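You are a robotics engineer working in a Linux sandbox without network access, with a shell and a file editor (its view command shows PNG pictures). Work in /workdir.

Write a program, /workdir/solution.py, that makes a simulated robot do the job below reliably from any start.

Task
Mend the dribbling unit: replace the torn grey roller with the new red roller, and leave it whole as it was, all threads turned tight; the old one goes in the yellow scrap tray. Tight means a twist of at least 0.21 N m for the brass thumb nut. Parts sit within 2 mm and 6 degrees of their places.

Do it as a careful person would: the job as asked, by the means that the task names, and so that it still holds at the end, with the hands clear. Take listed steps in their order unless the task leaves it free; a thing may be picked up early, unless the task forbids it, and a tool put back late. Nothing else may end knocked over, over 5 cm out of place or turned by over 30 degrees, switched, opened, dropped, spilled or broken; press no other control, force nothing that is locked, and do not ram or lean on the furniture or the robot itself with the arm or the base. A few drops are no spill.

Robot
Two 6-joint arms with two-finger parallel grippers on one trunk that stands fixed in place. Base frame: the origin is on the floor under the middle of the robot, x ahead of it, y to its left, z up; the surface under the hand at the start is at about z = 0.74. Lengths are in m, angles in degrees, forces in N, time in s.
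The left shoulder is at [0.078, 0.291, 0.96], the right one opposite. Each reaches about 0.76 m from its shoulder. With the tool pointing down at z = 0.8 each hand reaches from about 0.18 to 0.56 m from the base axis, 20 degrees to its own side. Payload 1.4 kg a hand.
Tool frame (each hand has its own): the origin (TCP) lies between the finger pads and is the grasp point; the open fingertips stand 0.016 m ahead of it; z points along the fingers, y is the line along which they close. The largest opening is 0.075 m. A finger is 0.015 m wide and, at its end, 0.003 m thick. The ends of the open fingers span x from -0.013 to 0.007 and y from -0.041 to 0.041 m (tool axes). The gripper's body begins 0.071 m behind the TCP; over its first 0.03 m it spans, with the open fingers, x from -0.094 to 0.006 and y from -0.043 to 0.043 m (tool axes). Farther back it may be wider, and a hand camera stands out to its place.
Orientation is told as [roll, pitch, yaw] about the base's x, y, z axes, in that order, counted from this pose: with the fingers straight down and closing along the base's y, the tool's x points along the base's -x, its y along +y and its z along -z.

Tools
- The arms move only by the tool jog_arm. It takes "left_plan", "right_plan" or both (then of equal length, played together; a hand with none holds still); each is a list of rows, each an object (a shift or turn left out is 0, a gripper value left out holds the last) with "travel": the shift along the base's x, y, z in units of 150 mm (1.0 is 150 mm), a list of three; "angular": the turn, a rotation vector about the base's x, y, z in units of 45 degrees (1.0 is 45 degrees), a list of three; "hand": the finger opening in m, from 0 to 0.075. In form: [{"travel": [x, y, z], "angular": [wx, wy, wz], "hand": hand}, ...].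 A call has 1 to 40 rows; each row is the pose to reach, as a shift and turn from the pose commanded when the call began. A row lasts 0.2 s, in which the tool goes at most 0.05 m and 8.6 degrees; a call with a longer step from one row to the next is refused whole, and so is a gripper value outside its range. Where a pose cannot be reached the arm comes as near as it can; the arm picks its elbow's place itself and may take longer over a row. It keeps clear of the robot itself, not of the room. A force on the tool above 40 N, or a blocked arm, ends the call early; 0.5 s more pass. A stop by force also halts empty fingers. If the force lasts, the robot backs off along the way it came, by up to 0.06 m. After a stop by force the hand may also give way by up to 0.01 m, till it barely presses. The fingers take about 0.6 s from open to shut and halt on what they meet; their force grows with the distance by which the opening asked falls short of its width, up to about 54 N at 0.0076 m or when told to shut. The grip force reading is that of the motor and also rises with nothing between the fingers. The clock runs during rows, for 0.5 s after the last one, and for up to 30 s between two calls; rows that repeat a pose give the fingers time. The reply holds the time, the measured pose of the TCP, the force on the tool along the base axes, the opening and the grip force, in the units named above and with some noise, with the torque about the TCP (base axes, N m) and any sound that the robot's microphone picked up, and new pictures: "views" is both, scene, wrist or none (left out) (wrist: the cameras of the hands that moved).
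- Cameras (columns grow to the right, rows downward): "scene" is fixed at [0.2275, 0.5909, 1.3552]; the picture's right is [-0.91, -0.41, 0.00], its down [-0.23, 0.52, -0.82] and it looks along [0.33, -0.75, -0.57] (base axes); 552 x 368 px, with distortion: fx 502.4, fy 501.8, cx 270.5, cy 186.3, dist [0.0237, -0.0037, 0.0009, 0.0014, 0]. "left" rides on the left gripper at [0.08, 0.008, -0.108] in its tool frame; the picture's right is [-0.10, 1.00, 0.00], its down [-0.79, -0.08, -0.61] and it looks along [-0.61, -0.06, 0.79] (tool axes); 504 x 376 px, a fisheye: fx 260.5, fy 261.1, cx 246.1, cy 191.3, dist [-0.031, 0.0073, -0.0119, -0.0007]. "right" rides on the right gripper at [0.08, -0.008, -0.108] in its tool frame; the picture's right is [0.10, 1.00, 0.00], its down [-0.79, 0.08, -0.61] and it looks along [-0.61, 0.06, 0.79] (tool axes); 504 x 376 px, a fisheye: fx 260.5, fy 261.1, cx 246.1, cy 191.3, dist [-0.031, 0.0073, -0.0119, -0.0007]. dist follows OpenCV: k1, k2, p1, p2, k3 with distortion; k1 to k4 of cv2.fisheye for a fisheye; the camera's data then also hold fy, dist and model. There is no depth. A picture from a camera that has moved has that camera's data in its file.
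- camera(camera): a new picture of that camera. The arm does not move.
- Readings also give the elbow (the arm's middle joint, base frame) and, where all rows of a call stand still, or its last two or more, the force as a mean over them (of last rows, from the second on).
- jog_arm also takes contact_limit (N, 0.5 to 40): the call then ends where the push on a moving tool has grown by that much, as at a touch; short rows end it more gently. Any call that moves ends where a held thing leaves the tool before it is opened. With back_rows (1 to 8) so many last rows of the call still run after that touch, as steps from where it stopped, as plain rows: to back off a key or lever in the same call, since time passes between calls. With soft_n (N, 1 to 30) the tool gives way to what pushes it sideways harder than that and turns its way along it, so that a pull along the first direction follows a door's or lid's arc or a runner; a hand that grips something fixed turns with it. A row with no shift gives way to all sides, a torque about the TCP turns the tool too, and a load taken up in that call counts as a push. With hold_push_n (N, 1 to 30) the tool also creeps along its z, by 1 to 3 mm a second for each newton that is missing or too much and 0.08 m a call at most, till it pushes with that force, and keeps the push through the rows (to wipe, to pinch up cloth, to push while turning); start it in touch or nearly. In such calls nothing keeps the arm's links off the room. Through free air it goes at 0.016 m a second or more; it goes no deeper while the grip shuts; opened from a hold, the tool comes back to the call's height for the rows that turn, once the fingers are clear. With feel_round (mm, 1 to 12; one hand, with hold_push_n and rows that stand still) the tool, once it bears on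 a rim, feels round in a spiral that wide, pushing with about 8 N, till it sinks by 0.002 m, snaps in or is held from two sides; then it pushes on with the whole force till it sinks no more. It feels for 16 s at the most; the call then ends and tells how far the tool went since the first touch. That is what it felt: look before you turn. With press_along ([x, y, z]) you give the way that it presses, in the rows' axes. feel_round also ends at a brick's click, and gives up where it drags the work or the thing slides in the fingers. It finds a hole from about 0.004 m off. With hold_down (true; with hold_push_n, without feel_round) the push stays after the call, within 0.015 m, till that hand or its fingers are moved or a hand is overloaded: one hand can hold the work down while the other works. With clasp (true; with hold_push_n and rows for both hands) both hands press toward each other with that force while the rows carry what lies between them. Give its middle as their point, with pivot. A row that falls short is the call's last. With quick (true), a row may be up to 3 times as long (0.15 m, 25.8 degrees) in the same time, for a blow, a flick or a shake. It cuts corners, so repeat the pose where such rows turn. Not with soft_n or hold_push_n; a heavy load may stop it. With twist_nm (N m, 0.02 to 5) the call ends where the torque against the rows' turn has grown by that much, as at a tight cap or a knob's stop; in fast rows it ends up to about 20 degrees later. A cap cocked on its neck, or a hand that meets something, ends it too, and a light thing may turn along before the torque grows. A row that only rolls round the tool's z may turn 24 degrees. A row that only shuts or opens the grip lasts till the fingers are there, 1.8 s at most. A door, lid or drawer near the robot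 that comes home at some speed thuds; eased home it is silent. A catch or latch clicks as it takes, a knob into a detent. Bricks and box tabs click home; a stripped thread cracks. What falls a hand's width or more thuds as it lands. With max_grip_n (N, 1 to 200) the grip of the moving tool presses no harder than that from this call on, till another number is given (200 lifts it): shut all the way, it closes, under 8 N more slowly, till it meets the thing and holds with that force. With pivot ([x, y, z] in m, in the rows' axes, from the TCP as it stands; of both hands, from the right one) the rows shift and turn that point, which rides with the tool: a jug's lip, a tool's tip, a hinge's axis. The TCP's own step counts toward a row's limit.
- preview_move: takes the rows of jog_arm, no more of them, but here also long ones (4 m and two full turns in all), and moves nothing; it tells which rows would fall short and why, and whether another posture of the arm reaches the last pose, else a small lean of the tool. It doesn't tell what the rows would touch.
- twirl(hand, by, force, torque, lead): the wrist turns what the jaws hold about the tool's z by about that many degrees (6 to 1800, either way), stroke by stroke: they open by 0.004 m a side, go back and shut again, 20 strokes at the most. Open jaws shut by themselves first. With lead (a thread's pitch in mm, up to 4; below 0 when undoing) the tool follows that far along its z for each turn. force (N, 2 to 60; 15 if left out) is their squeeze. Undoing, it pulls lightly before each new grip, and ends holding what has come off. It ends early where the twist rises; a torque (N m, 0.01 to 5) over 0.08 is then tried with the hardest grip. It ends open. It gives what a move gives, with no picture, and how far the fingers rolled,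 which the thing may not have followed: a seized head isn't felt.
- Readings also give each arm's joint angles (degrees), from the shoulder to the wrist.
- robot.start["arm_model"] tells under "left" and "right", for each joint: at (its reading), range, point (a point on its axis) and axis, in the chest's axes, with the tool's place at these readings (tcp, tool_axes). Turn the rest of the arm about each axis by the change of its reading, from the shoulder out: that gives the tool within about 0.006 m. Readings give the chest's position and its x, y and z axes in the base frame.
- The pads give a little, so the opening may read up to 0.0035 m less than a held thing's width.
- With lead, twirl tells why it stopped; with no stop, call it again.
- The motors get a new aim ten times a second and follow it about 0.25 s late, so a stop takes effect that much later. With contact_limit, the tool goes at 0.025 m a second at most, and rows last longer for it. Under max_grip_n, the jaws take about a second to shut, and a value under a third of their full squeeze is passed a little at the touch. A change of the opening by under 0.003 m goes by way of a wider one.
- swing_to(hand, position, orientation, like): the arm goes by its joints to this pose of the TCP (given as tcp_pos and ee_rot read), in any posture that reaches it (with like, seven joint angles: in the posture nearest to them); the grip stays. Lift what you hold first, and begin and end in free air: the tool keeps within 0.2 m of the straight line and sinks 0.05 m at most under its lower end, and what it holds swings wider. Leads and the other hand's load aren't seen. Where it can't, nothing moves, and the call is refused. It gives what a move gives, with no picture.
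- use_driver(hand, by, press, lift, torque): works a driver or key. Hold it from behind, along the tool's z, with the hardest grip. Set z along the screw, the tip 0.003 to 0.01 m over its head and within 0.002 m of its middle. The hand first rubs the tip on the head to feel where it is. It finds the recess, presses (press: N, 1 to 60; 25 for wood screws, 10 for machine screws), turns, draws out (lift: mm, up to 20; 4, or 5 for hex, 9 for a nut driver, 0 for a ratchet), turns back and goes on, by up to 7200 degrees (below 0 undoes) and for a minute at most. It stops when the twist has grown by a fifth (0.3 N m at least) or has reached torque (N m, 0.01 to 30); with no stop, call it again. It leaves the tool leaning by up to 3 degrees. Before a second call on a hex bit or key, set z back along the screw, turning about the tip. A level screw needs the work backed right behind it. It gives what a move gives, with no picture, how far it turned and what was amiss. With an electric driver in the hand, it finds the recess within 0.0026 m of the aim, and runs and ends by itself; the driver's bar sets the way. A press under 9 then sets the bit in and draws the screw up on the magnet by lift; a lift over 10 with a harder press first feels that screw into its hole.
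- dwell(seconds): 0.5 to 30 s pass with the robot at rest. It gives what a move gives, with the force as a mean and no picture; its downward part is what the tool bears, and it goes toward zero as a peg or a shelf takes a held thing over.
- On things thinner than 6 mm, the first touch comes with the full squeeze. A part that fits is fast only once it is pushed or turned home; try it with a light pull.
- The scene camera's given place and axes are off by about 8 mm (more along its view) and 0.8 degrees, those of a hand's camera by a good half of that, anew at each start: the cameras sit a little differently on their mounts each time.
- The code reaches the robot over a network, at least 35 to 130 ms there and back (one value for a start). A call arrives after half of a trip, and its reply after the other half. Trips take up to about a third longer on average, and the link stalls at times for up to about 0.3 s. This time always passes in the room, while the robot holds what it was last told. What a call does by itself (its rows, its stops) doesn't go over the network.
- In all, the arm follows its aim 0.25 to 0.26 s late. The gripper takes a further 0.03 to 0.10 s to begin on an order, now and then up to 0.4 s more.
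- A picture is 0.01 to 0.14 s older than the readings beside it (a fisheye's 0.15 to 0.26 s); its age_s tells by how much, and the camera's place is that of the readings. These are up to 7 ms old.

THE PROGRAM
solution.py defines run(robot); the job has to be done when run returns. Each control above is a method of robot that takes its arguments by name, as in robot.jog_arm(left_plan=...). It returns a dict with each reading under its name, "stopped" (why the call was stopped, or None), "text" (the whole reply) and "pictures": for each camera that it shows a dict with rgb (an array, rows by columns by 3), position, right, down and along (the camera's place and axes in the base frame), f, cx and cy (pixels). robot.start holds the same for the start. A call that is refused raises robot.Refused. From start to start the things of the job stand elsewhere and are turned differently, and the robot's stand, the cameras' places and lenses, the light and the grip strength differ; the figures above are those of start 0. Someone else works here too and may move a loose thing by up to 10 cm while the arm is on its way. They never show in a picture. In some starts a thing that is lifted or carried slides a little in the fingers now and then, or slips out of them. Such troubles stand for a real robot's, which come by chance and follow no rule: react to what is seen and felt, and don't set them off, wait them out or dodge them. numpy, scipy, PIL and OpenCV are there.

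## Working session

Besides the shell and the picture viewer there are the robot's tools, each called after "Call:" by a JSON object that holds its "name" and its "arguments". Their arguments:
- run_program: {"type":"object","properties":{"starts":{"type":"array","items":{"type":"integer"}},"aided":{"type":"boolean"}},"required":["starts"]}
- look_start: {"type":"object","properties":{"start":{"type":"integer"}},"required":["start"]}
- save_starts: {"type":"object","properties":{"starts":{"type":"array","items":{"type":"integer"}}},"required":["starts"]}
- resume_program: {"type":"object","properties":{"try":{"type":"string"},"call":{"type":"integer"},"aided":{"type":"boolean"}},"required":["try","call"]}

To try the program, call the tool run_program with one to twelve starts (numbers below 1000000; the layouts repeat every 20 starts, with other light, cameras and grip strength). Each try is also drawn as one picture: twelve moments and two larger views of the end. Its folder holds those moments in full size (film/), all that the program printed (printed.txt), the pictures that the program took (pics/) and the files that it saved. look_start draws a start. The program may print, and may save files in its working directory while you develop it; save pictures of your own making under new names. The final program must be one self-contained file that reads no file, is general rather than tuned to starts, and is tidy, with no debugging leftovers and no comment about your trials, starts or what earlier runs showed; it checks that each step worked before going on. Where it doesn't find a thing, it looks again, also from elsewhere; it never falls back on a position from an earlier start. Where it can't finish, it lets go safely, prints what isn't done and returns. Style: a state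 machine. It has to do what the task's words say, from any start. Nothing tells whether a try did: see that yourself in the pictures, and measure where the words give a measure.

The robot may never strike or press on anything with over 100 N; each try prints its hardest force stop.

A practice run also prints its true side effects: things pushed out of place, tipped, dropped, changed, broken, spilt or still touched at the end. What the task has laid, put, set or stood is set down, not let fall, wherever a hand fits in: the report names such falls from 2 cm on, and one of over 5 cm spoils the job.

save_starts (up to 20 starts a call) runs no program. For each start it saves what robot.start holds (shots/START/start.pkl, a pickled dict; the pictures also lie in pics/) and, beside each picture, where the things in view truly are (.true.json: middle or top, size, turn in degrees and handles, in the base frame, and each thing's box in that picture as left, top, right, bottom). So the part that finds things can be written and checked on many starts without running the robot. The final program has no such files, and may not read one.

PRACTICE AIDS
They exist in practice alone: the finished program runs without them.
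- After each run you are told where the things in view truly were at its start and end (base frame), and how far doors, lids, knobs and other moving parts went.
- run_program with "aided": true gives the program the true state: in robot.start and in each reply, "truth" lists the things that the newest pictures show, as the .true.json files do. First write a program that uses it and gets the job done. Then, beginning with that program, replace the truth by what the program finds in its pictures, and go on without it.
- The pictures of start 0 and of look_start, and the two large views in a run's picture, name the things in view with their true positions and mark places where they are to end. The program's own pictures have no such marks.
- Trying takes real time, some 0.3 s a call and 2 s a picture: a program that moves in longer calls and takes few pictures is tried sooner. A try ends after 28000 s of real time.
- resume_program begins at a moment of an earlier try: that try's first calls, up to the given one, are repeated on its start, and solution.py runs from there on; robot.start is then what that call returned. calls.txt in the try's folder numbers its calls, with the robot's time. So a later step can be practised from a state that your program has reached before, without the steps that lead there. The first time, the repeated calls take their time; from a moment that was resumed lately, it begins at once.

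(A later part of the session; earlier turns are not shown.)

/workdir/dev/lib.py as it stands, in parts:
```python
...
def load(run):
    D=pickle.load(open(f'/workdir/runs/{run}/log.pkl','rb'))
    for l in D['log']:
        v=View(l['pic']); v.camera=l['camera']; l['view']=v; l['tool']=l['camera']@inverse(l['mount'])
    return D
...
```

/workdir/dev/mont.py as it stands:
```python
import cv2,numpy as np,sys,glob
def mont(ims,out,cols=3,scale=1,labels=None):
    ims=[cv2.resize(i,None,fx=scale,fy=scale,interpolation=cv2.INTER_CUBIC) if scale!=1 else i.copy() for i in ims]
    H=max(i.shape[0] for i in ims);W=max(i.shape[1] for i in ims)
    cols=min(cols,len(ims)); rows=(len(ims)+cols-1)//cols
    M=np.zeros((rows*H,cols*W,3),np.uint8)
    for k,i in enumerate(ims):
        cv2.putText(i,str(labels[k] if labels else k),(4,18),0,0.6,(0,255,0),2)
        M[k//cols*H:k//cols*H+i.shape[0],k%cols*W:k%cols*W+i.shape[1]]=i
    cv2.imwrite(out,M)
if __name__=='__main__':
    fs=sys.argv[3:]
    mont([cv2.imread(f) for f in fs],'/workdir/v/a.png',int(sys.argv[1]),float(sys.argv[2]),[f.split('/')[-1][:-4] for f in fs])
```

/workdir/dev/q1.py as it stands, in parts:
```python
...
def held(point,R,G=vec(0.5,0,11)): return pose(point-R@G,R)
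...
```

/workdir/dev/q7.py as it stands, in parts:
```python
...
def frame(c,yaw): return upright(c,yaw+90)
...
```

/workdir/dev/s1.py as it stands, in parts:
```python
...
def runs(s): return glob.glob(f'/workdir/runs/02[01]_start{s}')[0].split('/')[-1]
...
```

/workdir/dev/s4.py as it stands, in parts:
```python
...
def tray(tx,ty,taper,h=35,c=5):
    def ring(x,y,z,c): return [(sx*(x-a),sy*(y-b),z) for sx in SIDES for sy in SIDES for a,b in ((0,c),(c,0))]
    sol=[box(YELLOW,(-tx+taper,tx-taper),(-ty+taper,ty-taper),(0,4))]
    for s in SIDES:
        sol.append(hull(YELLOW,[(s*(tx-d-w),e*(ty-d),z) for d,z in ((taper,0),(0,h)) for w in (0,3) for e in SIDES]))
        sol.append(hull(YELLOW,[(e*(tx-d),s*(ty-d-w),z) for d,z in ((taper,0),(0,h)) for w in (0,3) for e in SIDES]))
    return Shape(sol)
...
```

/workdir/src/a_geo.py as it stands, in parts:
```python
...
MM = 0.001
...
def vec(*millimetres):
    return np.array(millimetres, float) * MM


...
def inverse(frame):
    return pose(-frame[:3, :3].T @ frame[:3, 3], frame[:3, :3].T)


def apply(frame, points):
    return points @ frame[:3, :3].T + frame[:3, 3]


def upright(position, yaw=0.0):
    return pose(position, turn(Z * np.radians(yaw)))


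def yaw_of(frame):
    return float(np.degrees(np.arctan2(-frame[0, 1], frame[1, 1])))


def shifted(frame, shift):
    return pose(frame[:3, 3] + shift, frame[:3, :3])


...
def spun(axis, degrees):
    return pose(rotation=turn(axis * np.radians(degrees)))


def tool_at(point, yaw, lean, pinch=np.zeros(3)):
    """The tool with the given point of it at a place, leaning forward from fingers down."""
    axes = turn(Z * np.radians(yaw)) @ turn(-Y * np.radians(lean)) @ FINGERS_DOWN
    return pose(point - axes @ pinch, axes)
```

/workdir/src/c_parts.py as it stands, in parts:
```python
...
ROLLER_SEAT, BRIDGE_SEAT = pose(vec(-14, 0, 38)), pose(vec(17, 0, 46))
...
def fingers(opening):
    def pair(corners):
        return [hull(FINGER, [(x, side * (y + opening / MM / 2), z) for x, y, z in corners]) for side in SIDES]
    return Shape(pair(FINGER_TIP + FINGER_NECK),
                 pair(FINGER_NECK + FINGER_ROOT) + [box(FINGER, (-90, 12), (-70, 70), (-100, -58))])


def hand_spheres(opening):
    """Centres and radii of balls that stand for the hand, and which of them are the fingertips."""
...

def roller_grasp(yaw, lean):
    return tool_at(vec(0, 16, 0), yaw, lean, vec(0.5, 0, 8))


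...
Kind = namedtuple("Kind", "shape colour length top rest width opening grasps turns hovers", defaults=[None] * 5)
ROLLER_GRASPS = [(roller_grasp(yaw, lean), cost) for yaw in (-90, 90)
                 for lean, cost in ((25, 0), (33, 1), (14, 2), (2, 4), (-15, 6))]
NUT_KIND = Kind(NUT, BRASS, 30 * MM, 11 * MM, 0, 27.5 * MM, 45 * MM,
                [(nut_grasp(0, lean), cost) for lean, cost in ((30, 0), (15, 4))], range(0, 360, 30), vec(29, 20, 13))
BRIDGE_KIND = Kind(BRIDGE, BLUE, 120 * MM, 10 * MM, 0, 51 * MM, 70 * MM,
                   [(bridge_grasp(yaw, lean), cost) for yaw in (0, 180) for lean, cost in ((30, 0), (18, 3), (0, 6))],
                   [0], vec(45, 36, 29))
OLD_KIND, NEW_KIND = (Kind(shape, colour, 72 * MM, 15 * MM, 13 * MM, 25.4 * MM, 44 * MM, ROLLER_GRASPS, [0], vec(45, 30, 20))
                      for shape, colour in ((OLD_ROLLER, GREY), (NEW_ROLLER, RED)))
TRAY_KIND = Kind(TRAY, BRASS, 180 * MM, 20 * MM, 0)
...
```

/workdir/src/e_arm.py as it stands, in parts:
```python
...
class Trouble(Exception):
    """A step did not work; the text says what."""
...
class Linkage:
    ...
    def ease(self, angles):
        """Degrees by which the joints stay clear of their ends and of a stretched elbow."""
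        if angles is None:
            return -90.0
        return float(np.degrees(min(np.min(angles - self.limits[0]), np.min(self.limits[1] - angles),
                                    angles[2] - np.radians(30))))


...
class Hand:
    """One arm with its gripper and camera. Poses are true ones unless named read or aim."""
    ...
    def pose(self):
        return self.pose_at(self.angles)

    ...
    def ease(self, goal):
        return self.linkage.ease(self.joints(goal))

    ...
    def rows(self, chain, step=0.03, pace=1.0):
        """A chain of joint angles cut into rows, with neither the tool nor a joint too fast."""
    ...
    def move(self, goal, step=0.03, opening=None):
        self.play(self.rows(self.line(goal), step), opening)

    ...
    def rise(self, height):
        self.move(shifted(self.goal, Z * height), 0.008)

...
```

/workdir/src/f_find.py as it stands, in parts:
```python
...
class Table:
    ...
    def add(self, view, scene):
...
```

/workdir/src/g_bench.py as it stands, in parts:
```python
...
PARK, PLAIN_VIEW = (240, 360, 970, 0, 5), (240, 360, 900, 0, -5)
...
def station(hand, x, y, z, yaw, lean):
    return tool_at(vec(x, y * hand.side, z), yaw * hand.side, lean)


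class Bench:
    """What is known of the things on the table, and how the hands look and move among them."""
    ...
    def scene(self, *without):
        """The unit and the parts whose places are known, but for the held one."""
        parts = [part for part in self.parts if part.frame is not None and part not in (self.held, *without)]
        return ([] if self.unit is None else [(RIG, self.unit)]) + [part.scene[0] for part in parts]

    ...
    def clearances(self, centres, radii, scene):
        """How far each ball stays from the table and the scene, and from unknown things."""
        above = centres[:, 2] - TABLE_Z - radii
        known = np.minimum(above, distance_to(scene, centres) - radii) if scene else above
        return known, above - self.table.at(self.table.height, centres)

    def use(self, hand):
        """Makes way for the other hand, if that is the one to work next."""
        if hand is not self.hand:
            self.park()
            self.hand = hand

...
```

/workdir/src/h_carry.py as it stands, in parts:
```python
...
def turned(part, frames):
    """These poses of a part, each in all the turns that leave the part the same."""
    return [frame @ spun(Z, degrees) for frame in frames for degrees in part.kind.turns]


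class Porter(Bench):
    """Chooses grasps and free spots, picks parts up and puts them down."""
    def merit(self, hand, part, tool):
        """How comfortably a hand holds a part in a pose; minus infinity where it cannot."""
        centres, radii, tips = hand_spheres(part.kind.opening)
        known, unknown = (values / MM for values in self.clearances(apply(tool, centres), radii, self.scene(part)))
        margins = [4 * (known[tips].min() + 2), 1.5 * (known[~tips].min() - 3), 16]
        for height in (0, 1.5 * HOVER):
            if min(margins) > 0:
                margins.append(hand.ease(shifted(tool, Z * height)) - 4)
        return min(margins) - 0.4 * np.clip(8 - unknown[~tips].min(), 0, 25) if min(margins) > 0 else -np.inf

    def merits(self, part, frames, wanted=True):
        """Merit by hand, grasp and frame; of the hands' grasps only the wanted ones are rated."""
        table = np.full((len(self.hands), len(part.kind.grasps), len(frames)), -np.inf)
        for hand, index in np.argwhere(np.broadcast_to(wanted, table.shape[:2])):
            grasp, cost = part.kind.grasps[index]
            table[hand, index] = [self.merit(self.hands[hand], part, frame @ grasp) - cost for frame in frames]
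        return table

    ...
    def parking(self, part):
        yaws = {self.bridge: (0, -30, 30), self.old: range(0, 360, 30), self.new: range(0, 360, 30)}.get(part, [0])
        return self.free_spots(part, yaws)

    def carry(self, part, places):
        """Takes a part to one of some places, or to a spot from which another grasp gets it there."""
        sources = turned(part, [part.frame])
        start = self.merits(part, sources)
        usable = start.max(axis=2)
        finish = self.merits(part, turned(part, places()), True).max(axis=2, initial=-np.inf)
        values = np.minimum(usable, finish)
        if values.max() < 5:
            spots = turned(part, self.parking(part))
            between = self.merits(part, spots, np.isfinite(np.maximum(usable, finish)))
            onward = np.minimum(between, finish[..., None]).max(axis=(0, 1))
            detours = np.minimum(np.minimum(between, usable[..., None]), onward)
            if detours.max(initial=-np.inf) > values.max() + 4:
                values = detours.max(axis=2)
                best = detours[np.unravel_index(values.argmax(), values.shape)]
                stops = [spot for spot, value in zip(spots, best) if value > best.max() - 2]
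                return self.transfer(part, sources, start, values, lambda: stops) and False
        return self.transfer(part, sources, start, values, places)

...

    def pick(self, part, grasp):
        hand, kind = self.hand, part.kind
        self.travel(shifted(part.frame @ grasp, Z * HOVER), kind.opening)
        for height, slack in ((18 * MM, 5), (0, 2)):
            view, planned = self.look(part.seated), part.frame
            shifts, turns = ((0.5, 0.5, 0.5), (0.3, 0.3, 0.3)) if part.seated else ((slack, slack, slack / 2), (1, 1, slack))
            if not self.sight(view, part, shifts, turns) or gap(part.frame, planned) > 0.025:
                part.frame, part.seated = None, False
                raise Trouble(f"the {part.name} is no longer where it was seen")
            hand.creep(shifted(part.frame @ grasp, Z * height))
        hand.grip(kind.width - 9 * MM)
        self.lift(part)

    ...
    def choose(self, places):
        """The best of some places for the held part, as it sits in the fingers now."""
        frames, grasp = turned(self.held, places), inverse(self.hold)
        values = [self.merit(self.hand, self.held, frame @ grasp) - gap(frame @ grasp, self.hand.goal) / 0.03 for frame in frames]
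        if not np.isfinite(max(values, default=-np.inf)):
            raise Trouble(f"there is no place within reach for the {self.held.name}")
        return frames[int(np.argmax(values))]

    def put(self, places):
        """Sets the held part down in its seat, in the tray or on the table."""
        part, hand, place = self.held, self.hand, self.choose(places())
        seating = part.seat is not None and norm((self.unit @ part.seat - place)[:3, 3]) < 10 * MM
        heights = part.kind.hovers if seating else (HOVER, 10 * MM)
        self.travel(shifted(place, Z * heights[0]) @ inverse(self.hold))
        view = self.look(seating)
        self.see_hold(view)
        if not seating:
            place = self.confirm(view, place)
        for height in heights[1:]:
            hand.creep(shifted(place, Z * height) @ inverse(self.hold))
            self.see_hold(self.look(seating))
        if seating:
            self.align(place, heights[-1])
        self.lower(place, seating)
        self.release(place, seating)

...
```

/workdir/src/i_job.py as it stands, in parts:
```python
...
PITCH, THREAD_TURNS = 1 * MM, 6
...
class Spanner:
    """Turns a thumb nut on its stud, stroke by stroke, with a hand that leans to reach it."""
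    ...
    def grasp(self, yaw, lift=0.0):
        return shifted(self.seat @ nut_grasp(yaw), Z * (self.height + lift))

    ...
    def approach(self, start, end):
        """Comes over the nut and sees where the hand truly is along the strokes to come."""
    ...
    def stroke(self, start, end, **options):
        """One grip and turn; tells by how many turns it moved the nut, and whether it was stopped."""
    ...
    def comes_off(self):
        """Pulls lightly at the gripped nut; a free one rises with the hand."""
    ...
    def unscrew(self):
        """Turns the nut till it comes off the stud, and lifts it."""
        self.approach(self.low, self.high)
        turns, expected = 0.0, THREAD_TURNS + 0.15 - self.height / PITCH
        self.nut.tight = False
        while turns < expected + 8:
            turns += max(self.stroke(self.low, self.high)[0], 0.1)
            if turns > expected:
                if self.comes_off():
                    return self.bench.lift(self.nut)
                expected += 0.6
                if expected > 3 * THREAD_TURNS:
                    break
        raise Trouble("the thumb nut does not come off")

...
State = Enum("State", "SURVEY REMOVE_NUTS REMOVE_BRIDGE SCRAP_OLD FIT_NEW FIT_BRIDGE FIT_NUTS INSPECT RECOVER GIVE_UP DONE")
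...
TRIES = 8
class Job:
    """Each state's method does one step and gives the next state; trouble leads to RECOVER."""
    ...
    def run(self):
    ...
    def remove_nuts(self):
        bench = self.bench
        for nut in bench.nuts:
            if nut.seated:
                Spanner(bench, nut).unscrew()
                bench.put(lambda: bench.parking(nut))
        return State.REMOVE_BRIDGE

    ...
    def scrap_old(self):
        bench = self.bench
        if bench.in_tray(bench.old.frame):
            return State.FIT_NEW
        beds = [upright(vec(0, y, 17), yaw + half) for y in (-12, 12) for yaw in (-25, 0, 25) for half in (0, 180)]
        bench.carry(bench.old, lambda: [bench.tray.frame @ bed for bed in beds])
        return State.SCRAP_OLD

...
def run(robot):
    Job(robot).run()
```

```bash
cd /workdir/dev && cat > dry.py <<'E'
from s1 import *
cv2.setNumThreads(1)
def pz(T): return '(%.0f %.0f %.0f y%.0f l%.0f)'%(*(T[:3,3]*1000),yaw_of(T),np.degrees(np.arccos(min(abs(T[2,2]),1))))
class R:
    class Refused(Exception): pass
out=[]
def play(self,rows,opening=None,**o):
    self.target=self.angles=rows[-1]; self.rowsum=getattr(self,'rowsum',0)+len(rows)
    if opening is not None: self.opening=max(opening,B.held.kind.width-0.001) if B.held else opening
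Hand.play=play; Hand.rest=lambda s:None
Bench.look=lambda s,n=False:None; Bench.sight=lambda s,*a:True; Porter.see_hold=lambda s,v:None; Porter.feel_hold=lambda s:None
Porter.confirm=lambda s,v,p:p
def lower(s,place,seating):
    s.hand.move(place@inverse(s.hold)); out.append('>%s m%.0f'%(pz(s.hand.pose),s.merit(s.hand,s.held,s.hand.pose)))
Porter.lower=lower
_lift=Porter.lift
def lift(s,part):
    out.append('\n   %s %s %s m%.0f'%(part.name[:9],s.hand.name[0],pz(s.hand.pose),s.merit(s.hand,part,s.hand.pose))); _lift(s,part)
Porter.lift=lift
def unscrew(s):
    s.approach(s.low,s.high); s.hand.move(s.grasp(s.high)); out.append('[%s %d %d]'%(s.hand.name[0],s.low,s.high)); s.bench.lift(s.nut)
Spanner.unscrew=unscrew
def screw_on(s): s.approach(s.high,s.low); s.hand.rise(0.02); out.append('[%s %d %d]'%(s.hand.name[0],s.low,s.high))
Spanner.screw_on=screw_on
maps=[]
for s in map(int,sys.argv[1:]):
    t0=time.time(); out.clear()
    r=R(); r.start=pickle.load(open(f'/workdir/shots/{s}/start.pkl','rb'))
    L=load(runs(s))['log']; Ut,Rt,Tt,cams=pickle.load(open(f'/workdir/v/cams{s}.pkl','rb'))
    job=Job(r); B=job.bench; B.unit=Ut; B.new.frame=Rt; B.tray.frame=pose([*Tt['centre'][:2],0.74])
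    for p in B.nuts+[B.bridge,B.old]: p.frame,p.seated=Ut@p.seat,True
    for k,l in enumerate(L):
        if k<2: continue
        v=l['view']; tool=l['tool']
        if k in cams: v.camera,tool=cams[k]
        B.table.add(v,B.scene()+[(fingers(0.075),tool)])
    for h in B.hands: h.move(station(h,*PARK))
    job.state=State.REMOVE_NUTS; TRIES=1
    job.run()
    print(s,'%.0fs'%(time.time()-t0),' '.join(out),flush=True)
    im=np.dstack([np.clip(B.table.room*4000,0,255),np.clip(B.table.room*4000,0,255),np.clip(B.table.height*4000,0,255)]).astype(np.uint8)[::-1,::-1]
    cv2.imwrite(f'/workdir/v/map{s:02d}.png',im)
E
export OMP_NUM_THREADS=1 OPENBLAS_NUM_THREADS=1; (python3 dry.py 0 1 2 3 4 > /tmp/a.txt 2>&1 &  python3 dry.py 6 12 15 17 19 > /tmp/b.txt 2>&1; wait); cat /tmp/a.txt /tmp/b.txt
```

```text
Trying to fit the new roller: no grasp takes the new red roller from where it is to where it goes
Trying to fit the new roller: no grasp takes the new red roller from where it is to where it goes
Trying to fit the new roller: no grasp takes the new red roller from where it is to where it goes
Trying to fit the new roller: no grasp takes the new red roller from where it is to where it goes
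Trying to fit the new roller: no grasp takes the new red roller from where it is to where it goes
Trying to fit the new roller: no grasp takes the new red roller from where it is to where it goes
Trying to fit the new roller: no grasp takes the new red roller from where it is to where it goes
Trying to fit the new roller: no grasp takes the new red roller from where it is to where it goes
Not done: fit the new roller; put the bridge back; screw the thumb nuts on tight; look the unit over
0 124s [l -95 25] 
   brass thu l (502 -4 815 y25 l30) m5 >(385 -12 759 y25 l30) m16 [l -85 35] 
   brass thu l (503 99 815 y35 l30) m16 >(386 107 759 y35 l30) m16 
   blue clam l (502 50 814 y-0 l30) m16 >(325 50 768 y-0 l30) m16 
   torn grey r (476 62 785 y90 l33) m16 >(500 -186 764 y90 l33) m16
The new roller is in, both thumb nuts are tight and the torn roller lies in the tray.
1 67s [l -80 25] 
   brass thu l (552 46 815 y25 l30) m-inf >(435 -22 759 y25 l30) m16 [l -75 45] 
   brass thu l (553 148 815 y45 l30) m16 >(436 186 759 y45 l30) m16 
   blue clam l (552 100 814 y-0 l30) m16 >(361 67 768 y30 l30) m16 
   torn grey l (526 119 785 y-90 l25) m11 >(401 -79 760 y-60 l25) m16 
   torn grey r (403 -84 760 y120 l25) m16 >(550 -159 764 y90 l25) m16 
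   new red r l (433 86 760 y-55 l25) m16 >(395 267 760 y-90 l25) m16 
   new red r l (395 261 760 y90 l25) m11 >(526 119 785 y-90 l25) m11 
   blue clam l (361 67 768 y30 l30) m16 >(552 100 814 y-0 l30) m16 
   brass thu l (435 -20 759 y-0 l30) m16 >(553 51 821 y-30 l30) m16 [l -75 25] 
   brass thu l (435 190 759 y0 l30) m16 >(553 149 821 y30 l30) m16 [l -75 45]
The new roller is in, both thumb nuts are tight and the torn roller lies in the tray.
2 32s [l -95 25] 
   brass thu l (502 -4 815 y25 l30) m5 >(385 -12 759 y25 l30) m16 [l -85 35] 
   brass thu l (503 99 815 y35 l30) m16 >(386 107 759 y35 l30) m16 
   blue clam l (502 50 814 y-0 l30) m16 >(325 50 768 y-0 l30) m16 
   torn grey r (476 62 785 y90 l33) m16 >(500 -186 764 y90 l33) m16 
   new red r l (495 174 761 y9 l14) m16 >(476 67 786 y-90 l14) m16 
   blue clam l (325 50 768 y-0 l30) m16 >(502 50 814 y-0 l30) m16 
   brass thu l (385 -10 759 y-0 l30) m16 >(503 1 821 y-30 l30) m16 [l -95 25] 
   brass thu l (385 110 759 y0 l30) m16 >(503 99 821 y30 l30) m16 [l -85 35]
The new roller is in, both thumb nuts are tight and the torn roller lies in the tray.
3 46s [l -95 25] 
   brass thu l (502 -4 815 y25 l30) m5 >(385 -12 759 y25 l30) m16 [l -85 35] 
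   brass thu l (503 99 815 y35 l30) m16 >(386 107 759 y35 l30) m16 
   blue clam l (502 50 814 y-0 l30) m16 >(325 50 768 y-0 l30) m16 
   torn grey r (476 62 785 y90 l33) m16 >(500 -186 764 y90 l33) m16 
   new red r l (580 212 760 y-39 l25) m16 >(328 170 760 y0 l25) m16 
   new red r r (327 170 760 y0 l33) m16 >(476 62 785 y90 l33) m16 
   blue clam l (325 50 768 y-0 l30) m16 >(502 50 814 y-0 l30) m16 
   brass thu l (385 -10 759 y-0 l30) m16 >(503 1 821 y-30 l30) m16 [l -95 25] 
   brass thu l (385 110 759 y0 l30) m16 >(503 99 821 y30 l30) m16 [l -85 35]
The new roller is in, both thumb nuts are tight and the torn roller lies in the tray.
4 29s [l -95 25] 
   brass thu l (502 -4 815 y25 l30) m5 >(385 18 759 y25 l30) m16 [l -85 35] 
   brass thu l (503 99 815 y35 l30) m16 >(386 152 759 y35 l30) m16 
   blue clam l (502 50 814 y-0 l30) m16 >(325 -10 768 y-0 l30) m16 
   torn grey r (476 62 785 y90 l33) m16 >(500 -186 764 y90 l33) m16 
   new red r l (342 100 761 y-17 l14) m16 >(476 67 786 y-90 l14) m16 
   blue clam l (325 -10 768 y-0 l30) m16 >(502 50 814 y-0 l30) m16 
   brass thu l (385 20 759 y-0 l30) m16 >(503 1 821 y-30 l30) m16 [l -95 25] 
   brass thu l (385 155 759 y0 l30) m16 >(503 99 821 y30 l30) m16 [l -85 35]
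The new roller is in, both thumb nuts are tight and the torn roller lies in the tray.
6 50s [r -35 85] 
   brass thu r (507 -107 815 y85 l30) m16 >(390 -115 759 y85 l30) m16 [r -25 95] 
   brass thu r (507 -3 815 y95 l30) m2 >(390 5 759 y95 l30) m16 
   blue clam r (502 -50 814 y0 l30) m16 >(325 -50 768 y0 l30) m16 
   torn grey r (476 -37 785 y90 l25) m16 >(500 -285 764 y90 l25) m16 
   new red r l (414 139 760 y-85 l25) m16 >(358 70 760 y-0 l25) m16 
   new red r r (358 70 760 y0 l25) m16 >(476 -37 785 y90 l25) m16 
   blue clam r (325 -50 768 y0 l30) m16 >(502 -50 814 y0 l30) m16 
   brass thu r (385 -110 759 y0 l30) m16 >(503 -99 821 y-30 l30) m16 [r -35 85] 
   brass thu r (385 10 759 y0 l30) m16 >(503 -1 821 y30 l30) m16 [r -25 95]
The new roller is in, both thumb nuts are tight and the torn roller lies in the tray.
12 57s [l -85 35] 
   brass thu l (503 95 815 y35 l30) m16 >(386 222 759 y35 l30) m16 [l -70 50] 
   brass thu l (504 198 815 y50 l30) m16 >(417 281 759 y50 l30) m16 
   blue clam l (502 150 814 y-0 l30) m16 >(326 87 768 y30 l30) m16 
   torn grey l (476 167 786 y-90 l14) m16 >(384 -15 761 y-120 l14) m16 
   torn grey r (382 -19 760 y60 l25) m16 >(506 -86 764 y65 l25) m16 
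   new red r l (376 134 761 y-59 l14) m16 >(476 167 786 y-90 l14) m16 
   blue clam l (326 87 768 y30 l30) m16 >(502 150 814 y-0 l30) m16 
   brass thu l (385 225 759 y0 l30) m16 >(503 101 821 y-30 l30) m16 [l -85 35] 
   brass thu l (415 285 759 y0 l30) m16 >(503 199 821 y30 l30) m16 [l -70 50]
The new roller is in, both thumb nuts are tight and the torn roller lies in the tray.
15 75s [l -85 35] 
   brass thu l (503 95 815 y35 l30) m16 >(386 87 759 y35 l30) m16 [l -70 50] 
   brass thu l (504 198 815 y50 l30) m16 >(387 206 759 y50 l30) m16 
   blue clam l (502 150 814 y-0 l30) m16 >(325 150 768 y0 l30) m16 
   torn grey l (476 167 786 y-90 l14) m16 >(390 2 761 y-90 l14) m16 
   torn grey r (390 -2 760 y90 l25) m16 >(500 -85 764 y90 l25) m16 
   new red r l (603 362 760 y13 l25) m16 >(390 328 760 y90 l25) m16 
   new red r l (390 332 761 y-90 l14) m16 >(476 167 786 y-90 l14) m16 
   blue clam l (325 150 768 y0 l30) m16 >(502 150 814 y0 l30) m16 
   brass thu l (385 90 759 y-0 l30) m16 >(503 101 821 y-30 l30) m16 [l -85 35] 
   brass thu l (385 210 759 y0 l30) m16 >(503 199 821 y30 l30) m16 [l -70 50]
The new roller is in, both thumb nuts are tight and the torn roller lies in the tray.
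17 32s [r -35 85] 
   brass thu r (507 -107 815 y85 l30) m16 >(390 -115 759 y85 l30) m16 [r -25 95] 
   brass thu r (507 -3 815 y95 l30) m2 >(420 95 759 y95 l30) m16 
   blue clam r (502 -50 814 y0 l30) m16 >(310 -50 768 y0 l30) m16 
   torn grey r (476 -37 785 y90 l25) m16 >(500 -285 764 y90 l25) m16 
   new red r r (385 12 760 y81 l25) m16 >(476 -37 785 y90 l25) m16 
   blue clam r (310 -50 768 y0 l30) m16 >(502 -50 814 y0 l30) m16 
   brass thu r (385 -110 759 y0 l30) m16 >(503 -99 821 y-30 l30) m16 [r -35 85] 
   brass thu r (415 100 759 y0 l30) m16 >(503 -1 821 y30 l30) m16 [r -25 95]
The new roller is in, both thumb nuts are tight and the torn roller lies in the tray.
19 73s [l -90 30] 
   brass thu l (503 45 815 y30 l30) m14 >(386 37 759 y30 l30) m16 [l -80 40] 
   brass thu l (503 149 815 y40 l30) m16 >(386 157 759 y40 l30) m16 
   blue clam l (502 100 814 y-0 l30) m16 >(325 100 768 y-0 l30) m16 
   torn grey l (476 117 786 y-90 l14) m16 >(390 -48 761 y-90 l14) m16 
   torn grey r (390 -52 760 y90 l25) m16 >(500 -135 764 y90 l25) m16 
   new red r l (531 309 763 y26 l25) m16 >(390 278 760 y90 l25) m14 
   new red r l (390 282 761 y-90 l14) m16 >(476 117 786 y-90 l14) m16 
   blue clam l (325 100 768 y-0 l30) m16 >(502 100 814 y-0 l30) m16 
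   brass thu l (385 40 759 y-0 l30) m16 >(503 51 821 y-30 l30) m16 [l -90 30] 
   brass thu l (385 160 759 y0 l30) m16 >(503 149 821 y30 l30) m16 [l -80 40]
```

```bash
cd /workdir/dev && cat > dbg.py <<'E'
import sys
args=sys.argv[1:]; sys.argv=sys.argv[:1]
exec(open('dry.py').read())
def setup(s):
    global B
    r=R(); r.start=pickle.load(open(f'/workdir/shots/{s}/start.pkl','rb'))
    L=load(runs(s))['log']; Ut,Rt,Tt,cams=pickle.load(open(f'/workdir/v/cams{s}.pkl','rb'))
    job=Job(r); B=job.bench; B.unit=Ut; B.new.frame=Rt; B.tray.frame=pose([*Tt['centre'][:2],0.74])
    for p in B.nuts+[B.bridge,B.old]: p.frame,p.seated=Ut@p.seat,True
    for k,l in enumerate(L):
        if k<2: continue
        v=l['view']; tool=l['tool']
        if k in cams: v.camera,tool=cams[k]
        B.table.add(v,B.scene()+[(fingers(0.075),tool)])
    for p in B.nuts+[B.bridge,B.old]: p.frame=None
    return B
def detail(B,part,tool):
    c,r,t=hand_spheres(part.kind.opening); k,u=B.clearances(apply(tool,c),r,B.scene(part))
    return pz(tool),'tips %.0f body %.0f unk %.0f'%(k[t].min()*1e3,k[~t].min()*1e3,u[~t].min()*1e3),' '.join('%s %.0f %.0f'%(h.name[0],h.ease(tool),h.ease(shifted(tool,Z*0.067))) for h in B.hands)
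if __name__=='__main__':
  B=setup(0)
  for g,c in ROLLER_GRASPS+[(roller_grasp(90,40),0)]: print(*detail(B,B.new,B.new.frame@g))
  for s in (1,19,12):
    B=setup(s); print(s)
    for lean in (25,33,38):
      print(' seat',*detail(B,B.old,B.unit@ROLLER_SEAT@roller_grasp(-90,lean)))
      for yaw in (0,25,40): print('   ',*detail(B,B.old,B.tray.frame@upright(vec(0,12,17),yaw)@roller_grasp(-90,lean)))
E
python3 dbg.py; python3 mont.py 4 1.4 ../v/map*.png
```

```text
(627 -20 760 y-150 l25) tips 3 body 42 unk -29 l -90 -90 r -90 -90
(628 -19 760 y-150 l33) tips 3 body 39 unk -61 l -90 -90 r -90 -90
(626 -20 761 y-150 l14) tips 4 body 42 unk 14 l -90 -90 r -90 -90
(625 -21 761 y-150 l2) tips 5 body 29 unk 27 l -90 -90 r -90 -90
(623 -22 761 y-150 l15) tips 4 body 28 unk 26 l -90 -90 r -90 -90
(622 -22 760 y30 l25) tips 3 body 33 unk 25 l -90 -90 r -90 -90
(621 -23 760 y30 l33) tips 3 body 13 unk 21 l -90 -90 r -3 -90
(624 -22 761 y30 l14) tips 4 body 46 unk 28 l -90 -90 r -90 -90
(625 -21 761 y30 l2) tips 5 body 48 unk 27 l -90 -90 r -90 -90
(627 -20 761 y30 l15) tips 4 body 38 unk -14 l -90 -90 r -90 -90
(621 -23 759 y30 l40) tips 3 body 3 unk 18 l -90 -90 r 24 20
1
 seat (526 119 785 y-90 l25) tips 3 body 10 unk 67 l 36 26 r -90 -90
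    (550 -129 764 y-90 l25) tips 3 body 19 unk 46 l -90 -90 r -90 -90
    (542 -131 764 y-65 l25) tips 3 body 11 unk 46 l -90 -90 r 21 12
    (538 -134 764 y-50 l25) tips 3 body 11 unk 46 l -90 -90 r 34 27
 seat (526 120 785 y-90 l33) tips 2 body 7 unk 46 l 40 31 r -90 -90
    (550 -128 764 y-90 l33) tips 3 body 6 unk 43 l -90 -90 r -90 -90
    (542 -130 764 y-65 l33) tips 3 body 9 unk 43 l -90 -90 r 20 12
    (537 -133 764 y-50 l33) tips 3 body 8 unk 40 l -90 -90 r 38 33
 seat (526 121 785 y-90 l38) tips 3 body 6 unk 28 l 43 34 r -90 -90
    (550 -127 764 y-90 l38) tips 3 body 0 unk 39 l -90 -90 r -90 -90
    (541 -129 764 y-65 l38) tips 3 body 7 unk 39 l -90 -90 r 19 11
    (537 -132 764 y-50 l38) tips 3 body 6 unk 39 l -1 -90 r 41 36
19
 seat (476 119 785 y-90 l25) tips 3 body 10 unk 67 l 49 37 r -90 -90
    (500 -129 764 y-90 l25) tips 3 body 19 unk 46 l -90 -90 r 1 1
    (492 -131 764 y-65 l25) tips 3 body 11 unk 46 l -90 -90 r 28 25
    (488 -134 764 y-50 l25) tips 3 body 11 unk 46 l -90 -90 r 45 37
 seat (476 120 785 y-90 l33) tips 2 body 7 unk 58 l 48 41 r -90 -90
    (500 -128 764 y-90 l33) tips 3 body 6 unk 43 l -90 -90 r -90 -90
    (492 -130 764 y-65 l33) tips 3 body 9 unk 43 l 11 1 r 24 24
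    (487 -133 764 y-50 l33) tips 3 body 8 unk 43 l 17 9 r 42 40
 seat (476 121 785 y-90 l38) tips 3 body 6 unk 42 l 47 44 r -90 -90
    (500 -127 764 y-90 l38) tips 3 body 0 unk 39 l -13 -90 r -90 -90
    (491 -129 764 y-65 l38) tips 3 body 7 unk 39 l 25 20 r 22 22
    (487 -132 764 y-50 l38) tips 3 body 6 unk 39 l 30 26 r 41 41
12
 seat (476 169 785 y-90 l25) tips 3 body 10 unk 67 l 43 35 r -90 -90
    (500 -79 764 y-90 l25) tips 3 body 19 unk 46 l -90 -90 r -90 -90
    (492 -81 764 y-65 l25) tips 3 body 11 unk 46 l 12 -0 r 22 17
    (488 -84 764 y-50 l25) tips 3 body 11 unk 46 l 17 7 r 39 29
 seat (476 170 785 y-90 l33) tips 2 body 7 unk 46 l 40 38 r -90 -90
    (500 -78 764 y-90 l33) tips 3 body 6 unk 43 l 11 1 r -90 -90
    (492 -80 764 y-65 l33) tips 3 body 9 unk 43 l 33 27 r 18 13
    (487 -83 764 y-50 l33) tips 3 body 8 unk 43 l 37 32 r 36 31
 seat (476 171 785 y-90 l38) tips 3 body 6 unk 22 l 39 39 r -90 -90
    (500 -77 764 y-90 l38) tips 3 body 0 unk 39 l 21 15 r -90 -90
    (491 -79 764 y-65 l38) tips 3 body 7 unk 39 l 42 38 r 15 10
    (487 -82 764 y-50 l38) tips 3 body 6 unk 39 l 46 43 r 34 31
```

View /workdir/v/a.png

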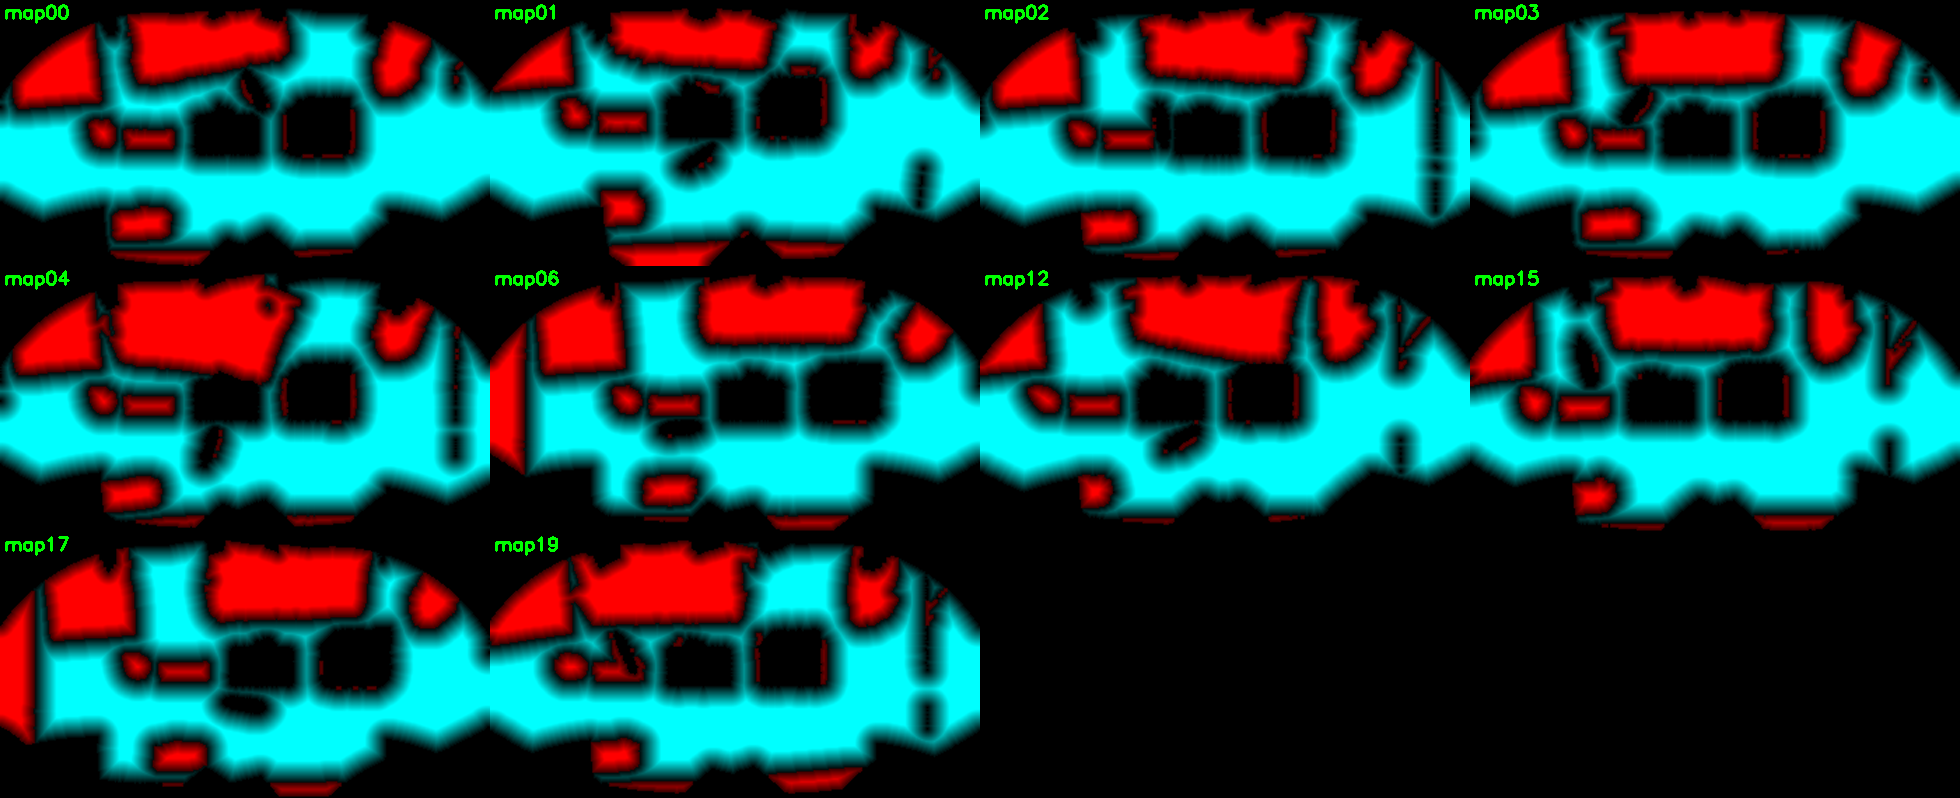

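```bash
cd /workdir && python3 - <<'E'
s=open('src/c_parts.py').read()
s=s.replace('''def roller_grasp(yaw, lean):
    return tool_at(vec(0, 16, 0), yaw, lean, vec(0.5, 0, 8))''','''def roller_grasp(yaw, lean, along):
    return tool_at(vec(0, along, 0), yaw, lean, vec(0.5, 0, 8.5))''')
s=s.replace('''ROLLER_GRASPS = [(roller_grasp(yaw, lean), cost) for yaw in (-90, 90)
                 for lean, cost in ((25, 0), (33, 1), (14, 2), (2, 4), (-15, 6))]''','''ROLLER_GRASPS = [(roller_grasp(yaw, lean, along), cost) for yaw in (-90, 90) for lean, along, cost in
                 ((25, 16, 0), (33, 16, 1), (14, 16, 2), (2, 16, 4), (-15, 16, 6), (25, -16, 1), (35, -22, 3))]
ROLLER_TURNS = [spun(Y, degrees) for degrees in (0, -17, 17)]''')
s=s.replace("range(0, 360, 30), vec(29, 20, 13))","\n                [spun(Z, degrees) for degrees in range(0, 360, 30)], vec(29, 20, 13))").replace("(15, 4))], \n","(15, 4))],\n")
s=s.replace("[0], vec(45, 36, 29))","[np.eye(4)], vec(45, 36, 29))").replace("ROLLER_GRASPS, [0], vec(45, 30, 20))","\n                           ROLLER_GRASPS, ROLLER_TURNS, vec(45, 30, 20))").replace("44 * MM, \n","44 * MM,\n")
open('src/c_parts.py','w').write(s)

s=open('src/h_carry.py').read()
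s=s.replace("return [frame @ spun(Z, degrees) for frame in frames for degrees in part.kind.turns]","return [frame @ spin for frame in frames for spin in part.kind.turns]")
s=s.replace('''        return min(margins) - 0.4 * np.clip(8 - unknown[~tips].min(), 0, 25) if min(margins) > 0 else -np.inf
''','''        if min(margins) <= 0:
            return -np.inf
        return min(margins) - 0.4 * np.clip(8 - unknown[~tips].min(), 0, 40) - 12 * abs(tool[2, 1])
''')
i=s.index("    def carry("); j=s.index("    def pick(")
s=s[:i]+'''    def detour(self, part, taking, leaving):
        """Merit, by hand and grasp, of stopping at a free spot for another grasp, and the best spots."""
        spots = self.parking(part)
        wanted = [np.isfinite(table) & (table >= np.sort(table, axis=None)[-3]) for table in (taking, leaving)]
        between = self.merits(part, turned(part, spots), wanted[0] | wanted[1])
        between = between.reshape(*taking.shape, len(spots), len(part.kind.turns)).max(axis=3)
        onward = np.minimum(between, leaving[..., None]).max(axis=(0, 1))
        values = np.minimum(np.minimum(between, taking[..., None]), onward)
        return values.max(axis=2, initial=-np.inf), values, spots

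    def carry(self, part, places):
        """Takes a part to one of some places, or to a spot from which another grasp gets it there."""
        sources = turned(part, [part.frame])
        start = self.merits(part, sources)
        taking, leaving = start.max(axis=2), self.merits(part, turned(part, places)).max(axis=2, initial=-np.inf)
        values, by_spot = np.minimum(taking, leaving), None
        if values.max() < 3:
            detours, table, spots = self.detour(part, taking, leaving)
            if detours.max() > values.max() + 4:
                values, by_spot = detours, table
        if not np.isfinite(values.max()):
            raise Trouble(f"no grasp takes the {part.name} from where it is to where it goes")
        best = np.unravel_index(np.argmax(values + [[hand is self.hand] for hand in self.hands]), values.shape)
        if by_spot is not None:
            places = [spot for spot, value in zip(spots, by_spot[best]) if value > values[best] - 2]
        self.use(self.hands[best[0]])
        part.frame = sources[start[best].argmax()]
        self.pick(part, part.kind.grasps[best[1]][0])
        self.put(places)

'''+s[j:]
s=s.replace("self.choose(places())","self.choose(places)")
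s=s.replace('''        if seating:
            part.frame, part.seated = place, True
''','''        part.seated = seating
        part.frame = upright((place if seating else part.frame)[:3, 3], yaw_of(place if seating else part.frame))
''')
open('src/h_carry.py','w').write(s)

s=open('src/i_job.py').read()
s=s.replace("lambda: bench.parking","bench.parking").replace("lambda: [","[")
s=s.replace("for y in (-12, 12) for yaw in (-25, 0, 25)","for y in (-17, 17) for yaw in (-35, 0, 35)")
i=s.index("        turns, expected = 0.0"); j=s.index("    def screw_on")
s=s[:i]+'''        turns, self.nut.tight = self.height / PITCH, False
        while turns < THREAD_TURNS + 0.05:
            turns += max(self.stroke(self.low, self.high)[0], 0.1)
        for _ in range(3 * THREAD_TURNS):
            self.stroke(self.low, (self.low + 2 * self.high) / 3)
            if self.comes_off():
                return self.bench.lift(self.nut)
            self.stroke(self.low, self.high)
        raise Trouble("the thumb nut does not come off")

'''+s[j:]
open('src/i_job.py','w').write(s)
s=open('dev/dry.py').read()
s=s.replace("s.grasp(s.high)","s.grasp((s.low+2*s.high)/3)").replace("pz(s.hand.pose),s.merit","pz(s.hand.pose)+' t%.0f'%np.degrees(np.arcsin(s.hand.pose[2,1])),s.merit").replace("import *\n","import *\n",1).replace("TRIES=1","Job.run.__globals__['TRIES']=1")
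s=s.replace("out.append('\\n   %s %s %s m%.0f'","out.append(('\\n   ' if part.kind.rest else '')+'%s %s %s m%.0f'")
open('dev/dry.py','w').write(s)
E
cd dev; export OMP_NUM_THREADS=1 OPENBLAS_NUM_THREADS=1; (python3 dry.py 0 1 5 7 8 9 10 11 > /tmp/a.txt 2>&1 &  python3 dry.py 12 13 14 15 16 18 19 > /tmp/b.txt 2>&1; wait); cat /tmp/a.txt /tmp/b.txt | grep -v "^The new" | sed 's/ brass thu.*//; s/ blue clam.*//'
```

```text
0 47s [l -95 25]
   torn grey r (476 62 785 y90 l33) t-0 m16 >(500 -181 764 y90 l33) t-0 m16 
   new red r r (588 -42 760 y30 l35) t-0 m8 >(390 -141 760 y90 l35) t-0 m16 
   new red r r (390 -103 760 y90 l33) t-0 m16 >(476 62 785 y90 l33) t-0 m16
1 56s [l -80 25]
   torn grey r (524 112 785 y90 l37) t-17 m5 >(550 -131 764 y90 l33) t-0 m16 
   new red r l (433 86 761 y-55 l25) t0 m16 >(395 267 761 y-90 l25) t0 m16 
   new red r l (395 293 761 y90 l25) t-0 m16 >(524 87 786 y-90 l30) t17 m12
Trying to fit the new roller: no grasp takes the new red roller from where it is to where it goes
Not done: fit the new roller; put the bridge back; screw the thumb nuts on tight; look the unit over
5 40s [l -90 30]
   torn grey r (474 113 786 y90 l30) t-17 m12 >(500 -130 765 y90 l25) t-0 m16
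7 39s [l -80 25]
   torn grey r (524 112 785 y90 l37) t-17 m5 >(550 -131 764 y90 l33) t-0 m16 
   new red r l (399 253 761 y-74 l25) t-0 m16 >(524 119 786 y-90 l30) t17 m12
8 52s [l -80 25]
   torn grey r (524 112 785 y90 l37) t-17 m5 >(550 -131 764 y90 l33) t-0 m16 
   new red r l (401 152 761 y-22 l25) t-0 m16 >(380 252 761 y-90 l25) t-0 m16 
   new red r l (380 278 761 y90 l25) t-0 m14 >(524 87 786 y-90 l30) t17 m12
9 40s [l -80 25]
   torn grey r (524 112 785 y90 l37) t-17 m5 >(550 -131 764 y90 l33) t-0 m16 
   new red r l (413 199 761 y23 l25) t-0 m16 >(524 119 786 y-90 l30) t17 m12
10 58s [r -35 85]
   torn grey r (476 -37 786 y90 l25) t-0 m16 >(500 -280 765 y90 l25) t-0 m16 
   new red r l (421 119 761 y-86 l25) t0 m16 >(343 70 761 y-0 l25) t0 m16 
   new red r r (343 70 761 y0 l25) t0 m16 >(476 -37 786 y90 l25) t-0 m16
11 58s [l -90 30]
   torn grey r (474 113 786 y90 l30) t-17 m12 >(500 -130 765 y90 l25) t-0 m16 
   new red r l (584 156 760 y-86 l33) t0 m1 >(474 120 785 y-90 l37) t17 m6
12 35s [l -85 35]
   torn grey l (474 132 785 y-90 l38) t17 m12 >(510 -107 764 y-55 l35) t0 m11 
   new red r l (376 134 761 y-59 l14) t0 m16 >(476 168 786 y-90 l14) t0 m16
13 38s [l -95 25]
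   torn grey r (476 62 785 y90 l33) t-0 m16 >(500 -181 764 y90 l33) t-0 m16 
   new red r l (581 150 760 y-82 l33) t0 m10 >(474 70 785 y-90 l37) t17 m6
14 52s [l -95 25]
   torn grey r (476 62 785 y90 l33) t-0 m16 >(500 -181 764 y90 l33) t-0 m16 
   new red r l (575 238 761 y48 l25) t-0 m16 >(326 206 761 y30 l25) t-0 m16 
   new red r r (325 206 760 y30 l33) t0 m16 >(476 62 785 y90 l33) t0 m16
15 53s [l -85 35]
   torn grey l (474 132 785 y-90 l38) t17 m12 >(510 -107 764 y-55 l35) t0 m11 
   new red r l (603 362 761 y13 l25) t-0 m16 >(390 328 761 y90 l25) t-0 m16 
   new red r l (390 333 761 y-90 l14) t0 m16 >(476 168 786 y-90 l14) t0 m16
16 35s [l -95 25]
   torn grey r (476 62 785 y90 l33) t-0 m16 >(500 -181 764 y90 l33) t-0 m16 
   new red r l (350 214 761 y-29 l14) t0 m16 >(476 68 786 y-90 l14) t0 m16
Trying to fit the new roller: no grasp takes the new red roller from where it is to where it goes
Not done: fit the new roller; put the bridge back; screw the thumb nuts on tight; look the unit over
18 45s [l -95 25]
   torn grey r (476 62 785 y90 l33) t-0 m16 >(500 -181 764 y90 l33) t-0 m16
19 55s [l -90 30]
   torn grey r (474 113 786 y90 l30) t-17 m12 >(500 -130 765 y90 l25) t-0 m16 
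   new red r l (531 309 764 y26 l25) t-0 m16 >(390 278 761 y90 l25) t-0 m14 
   new red r l (390 283 761 y-90 l14) t-0 m16 >(476 118 786 y-90 l14) t0 m16
```

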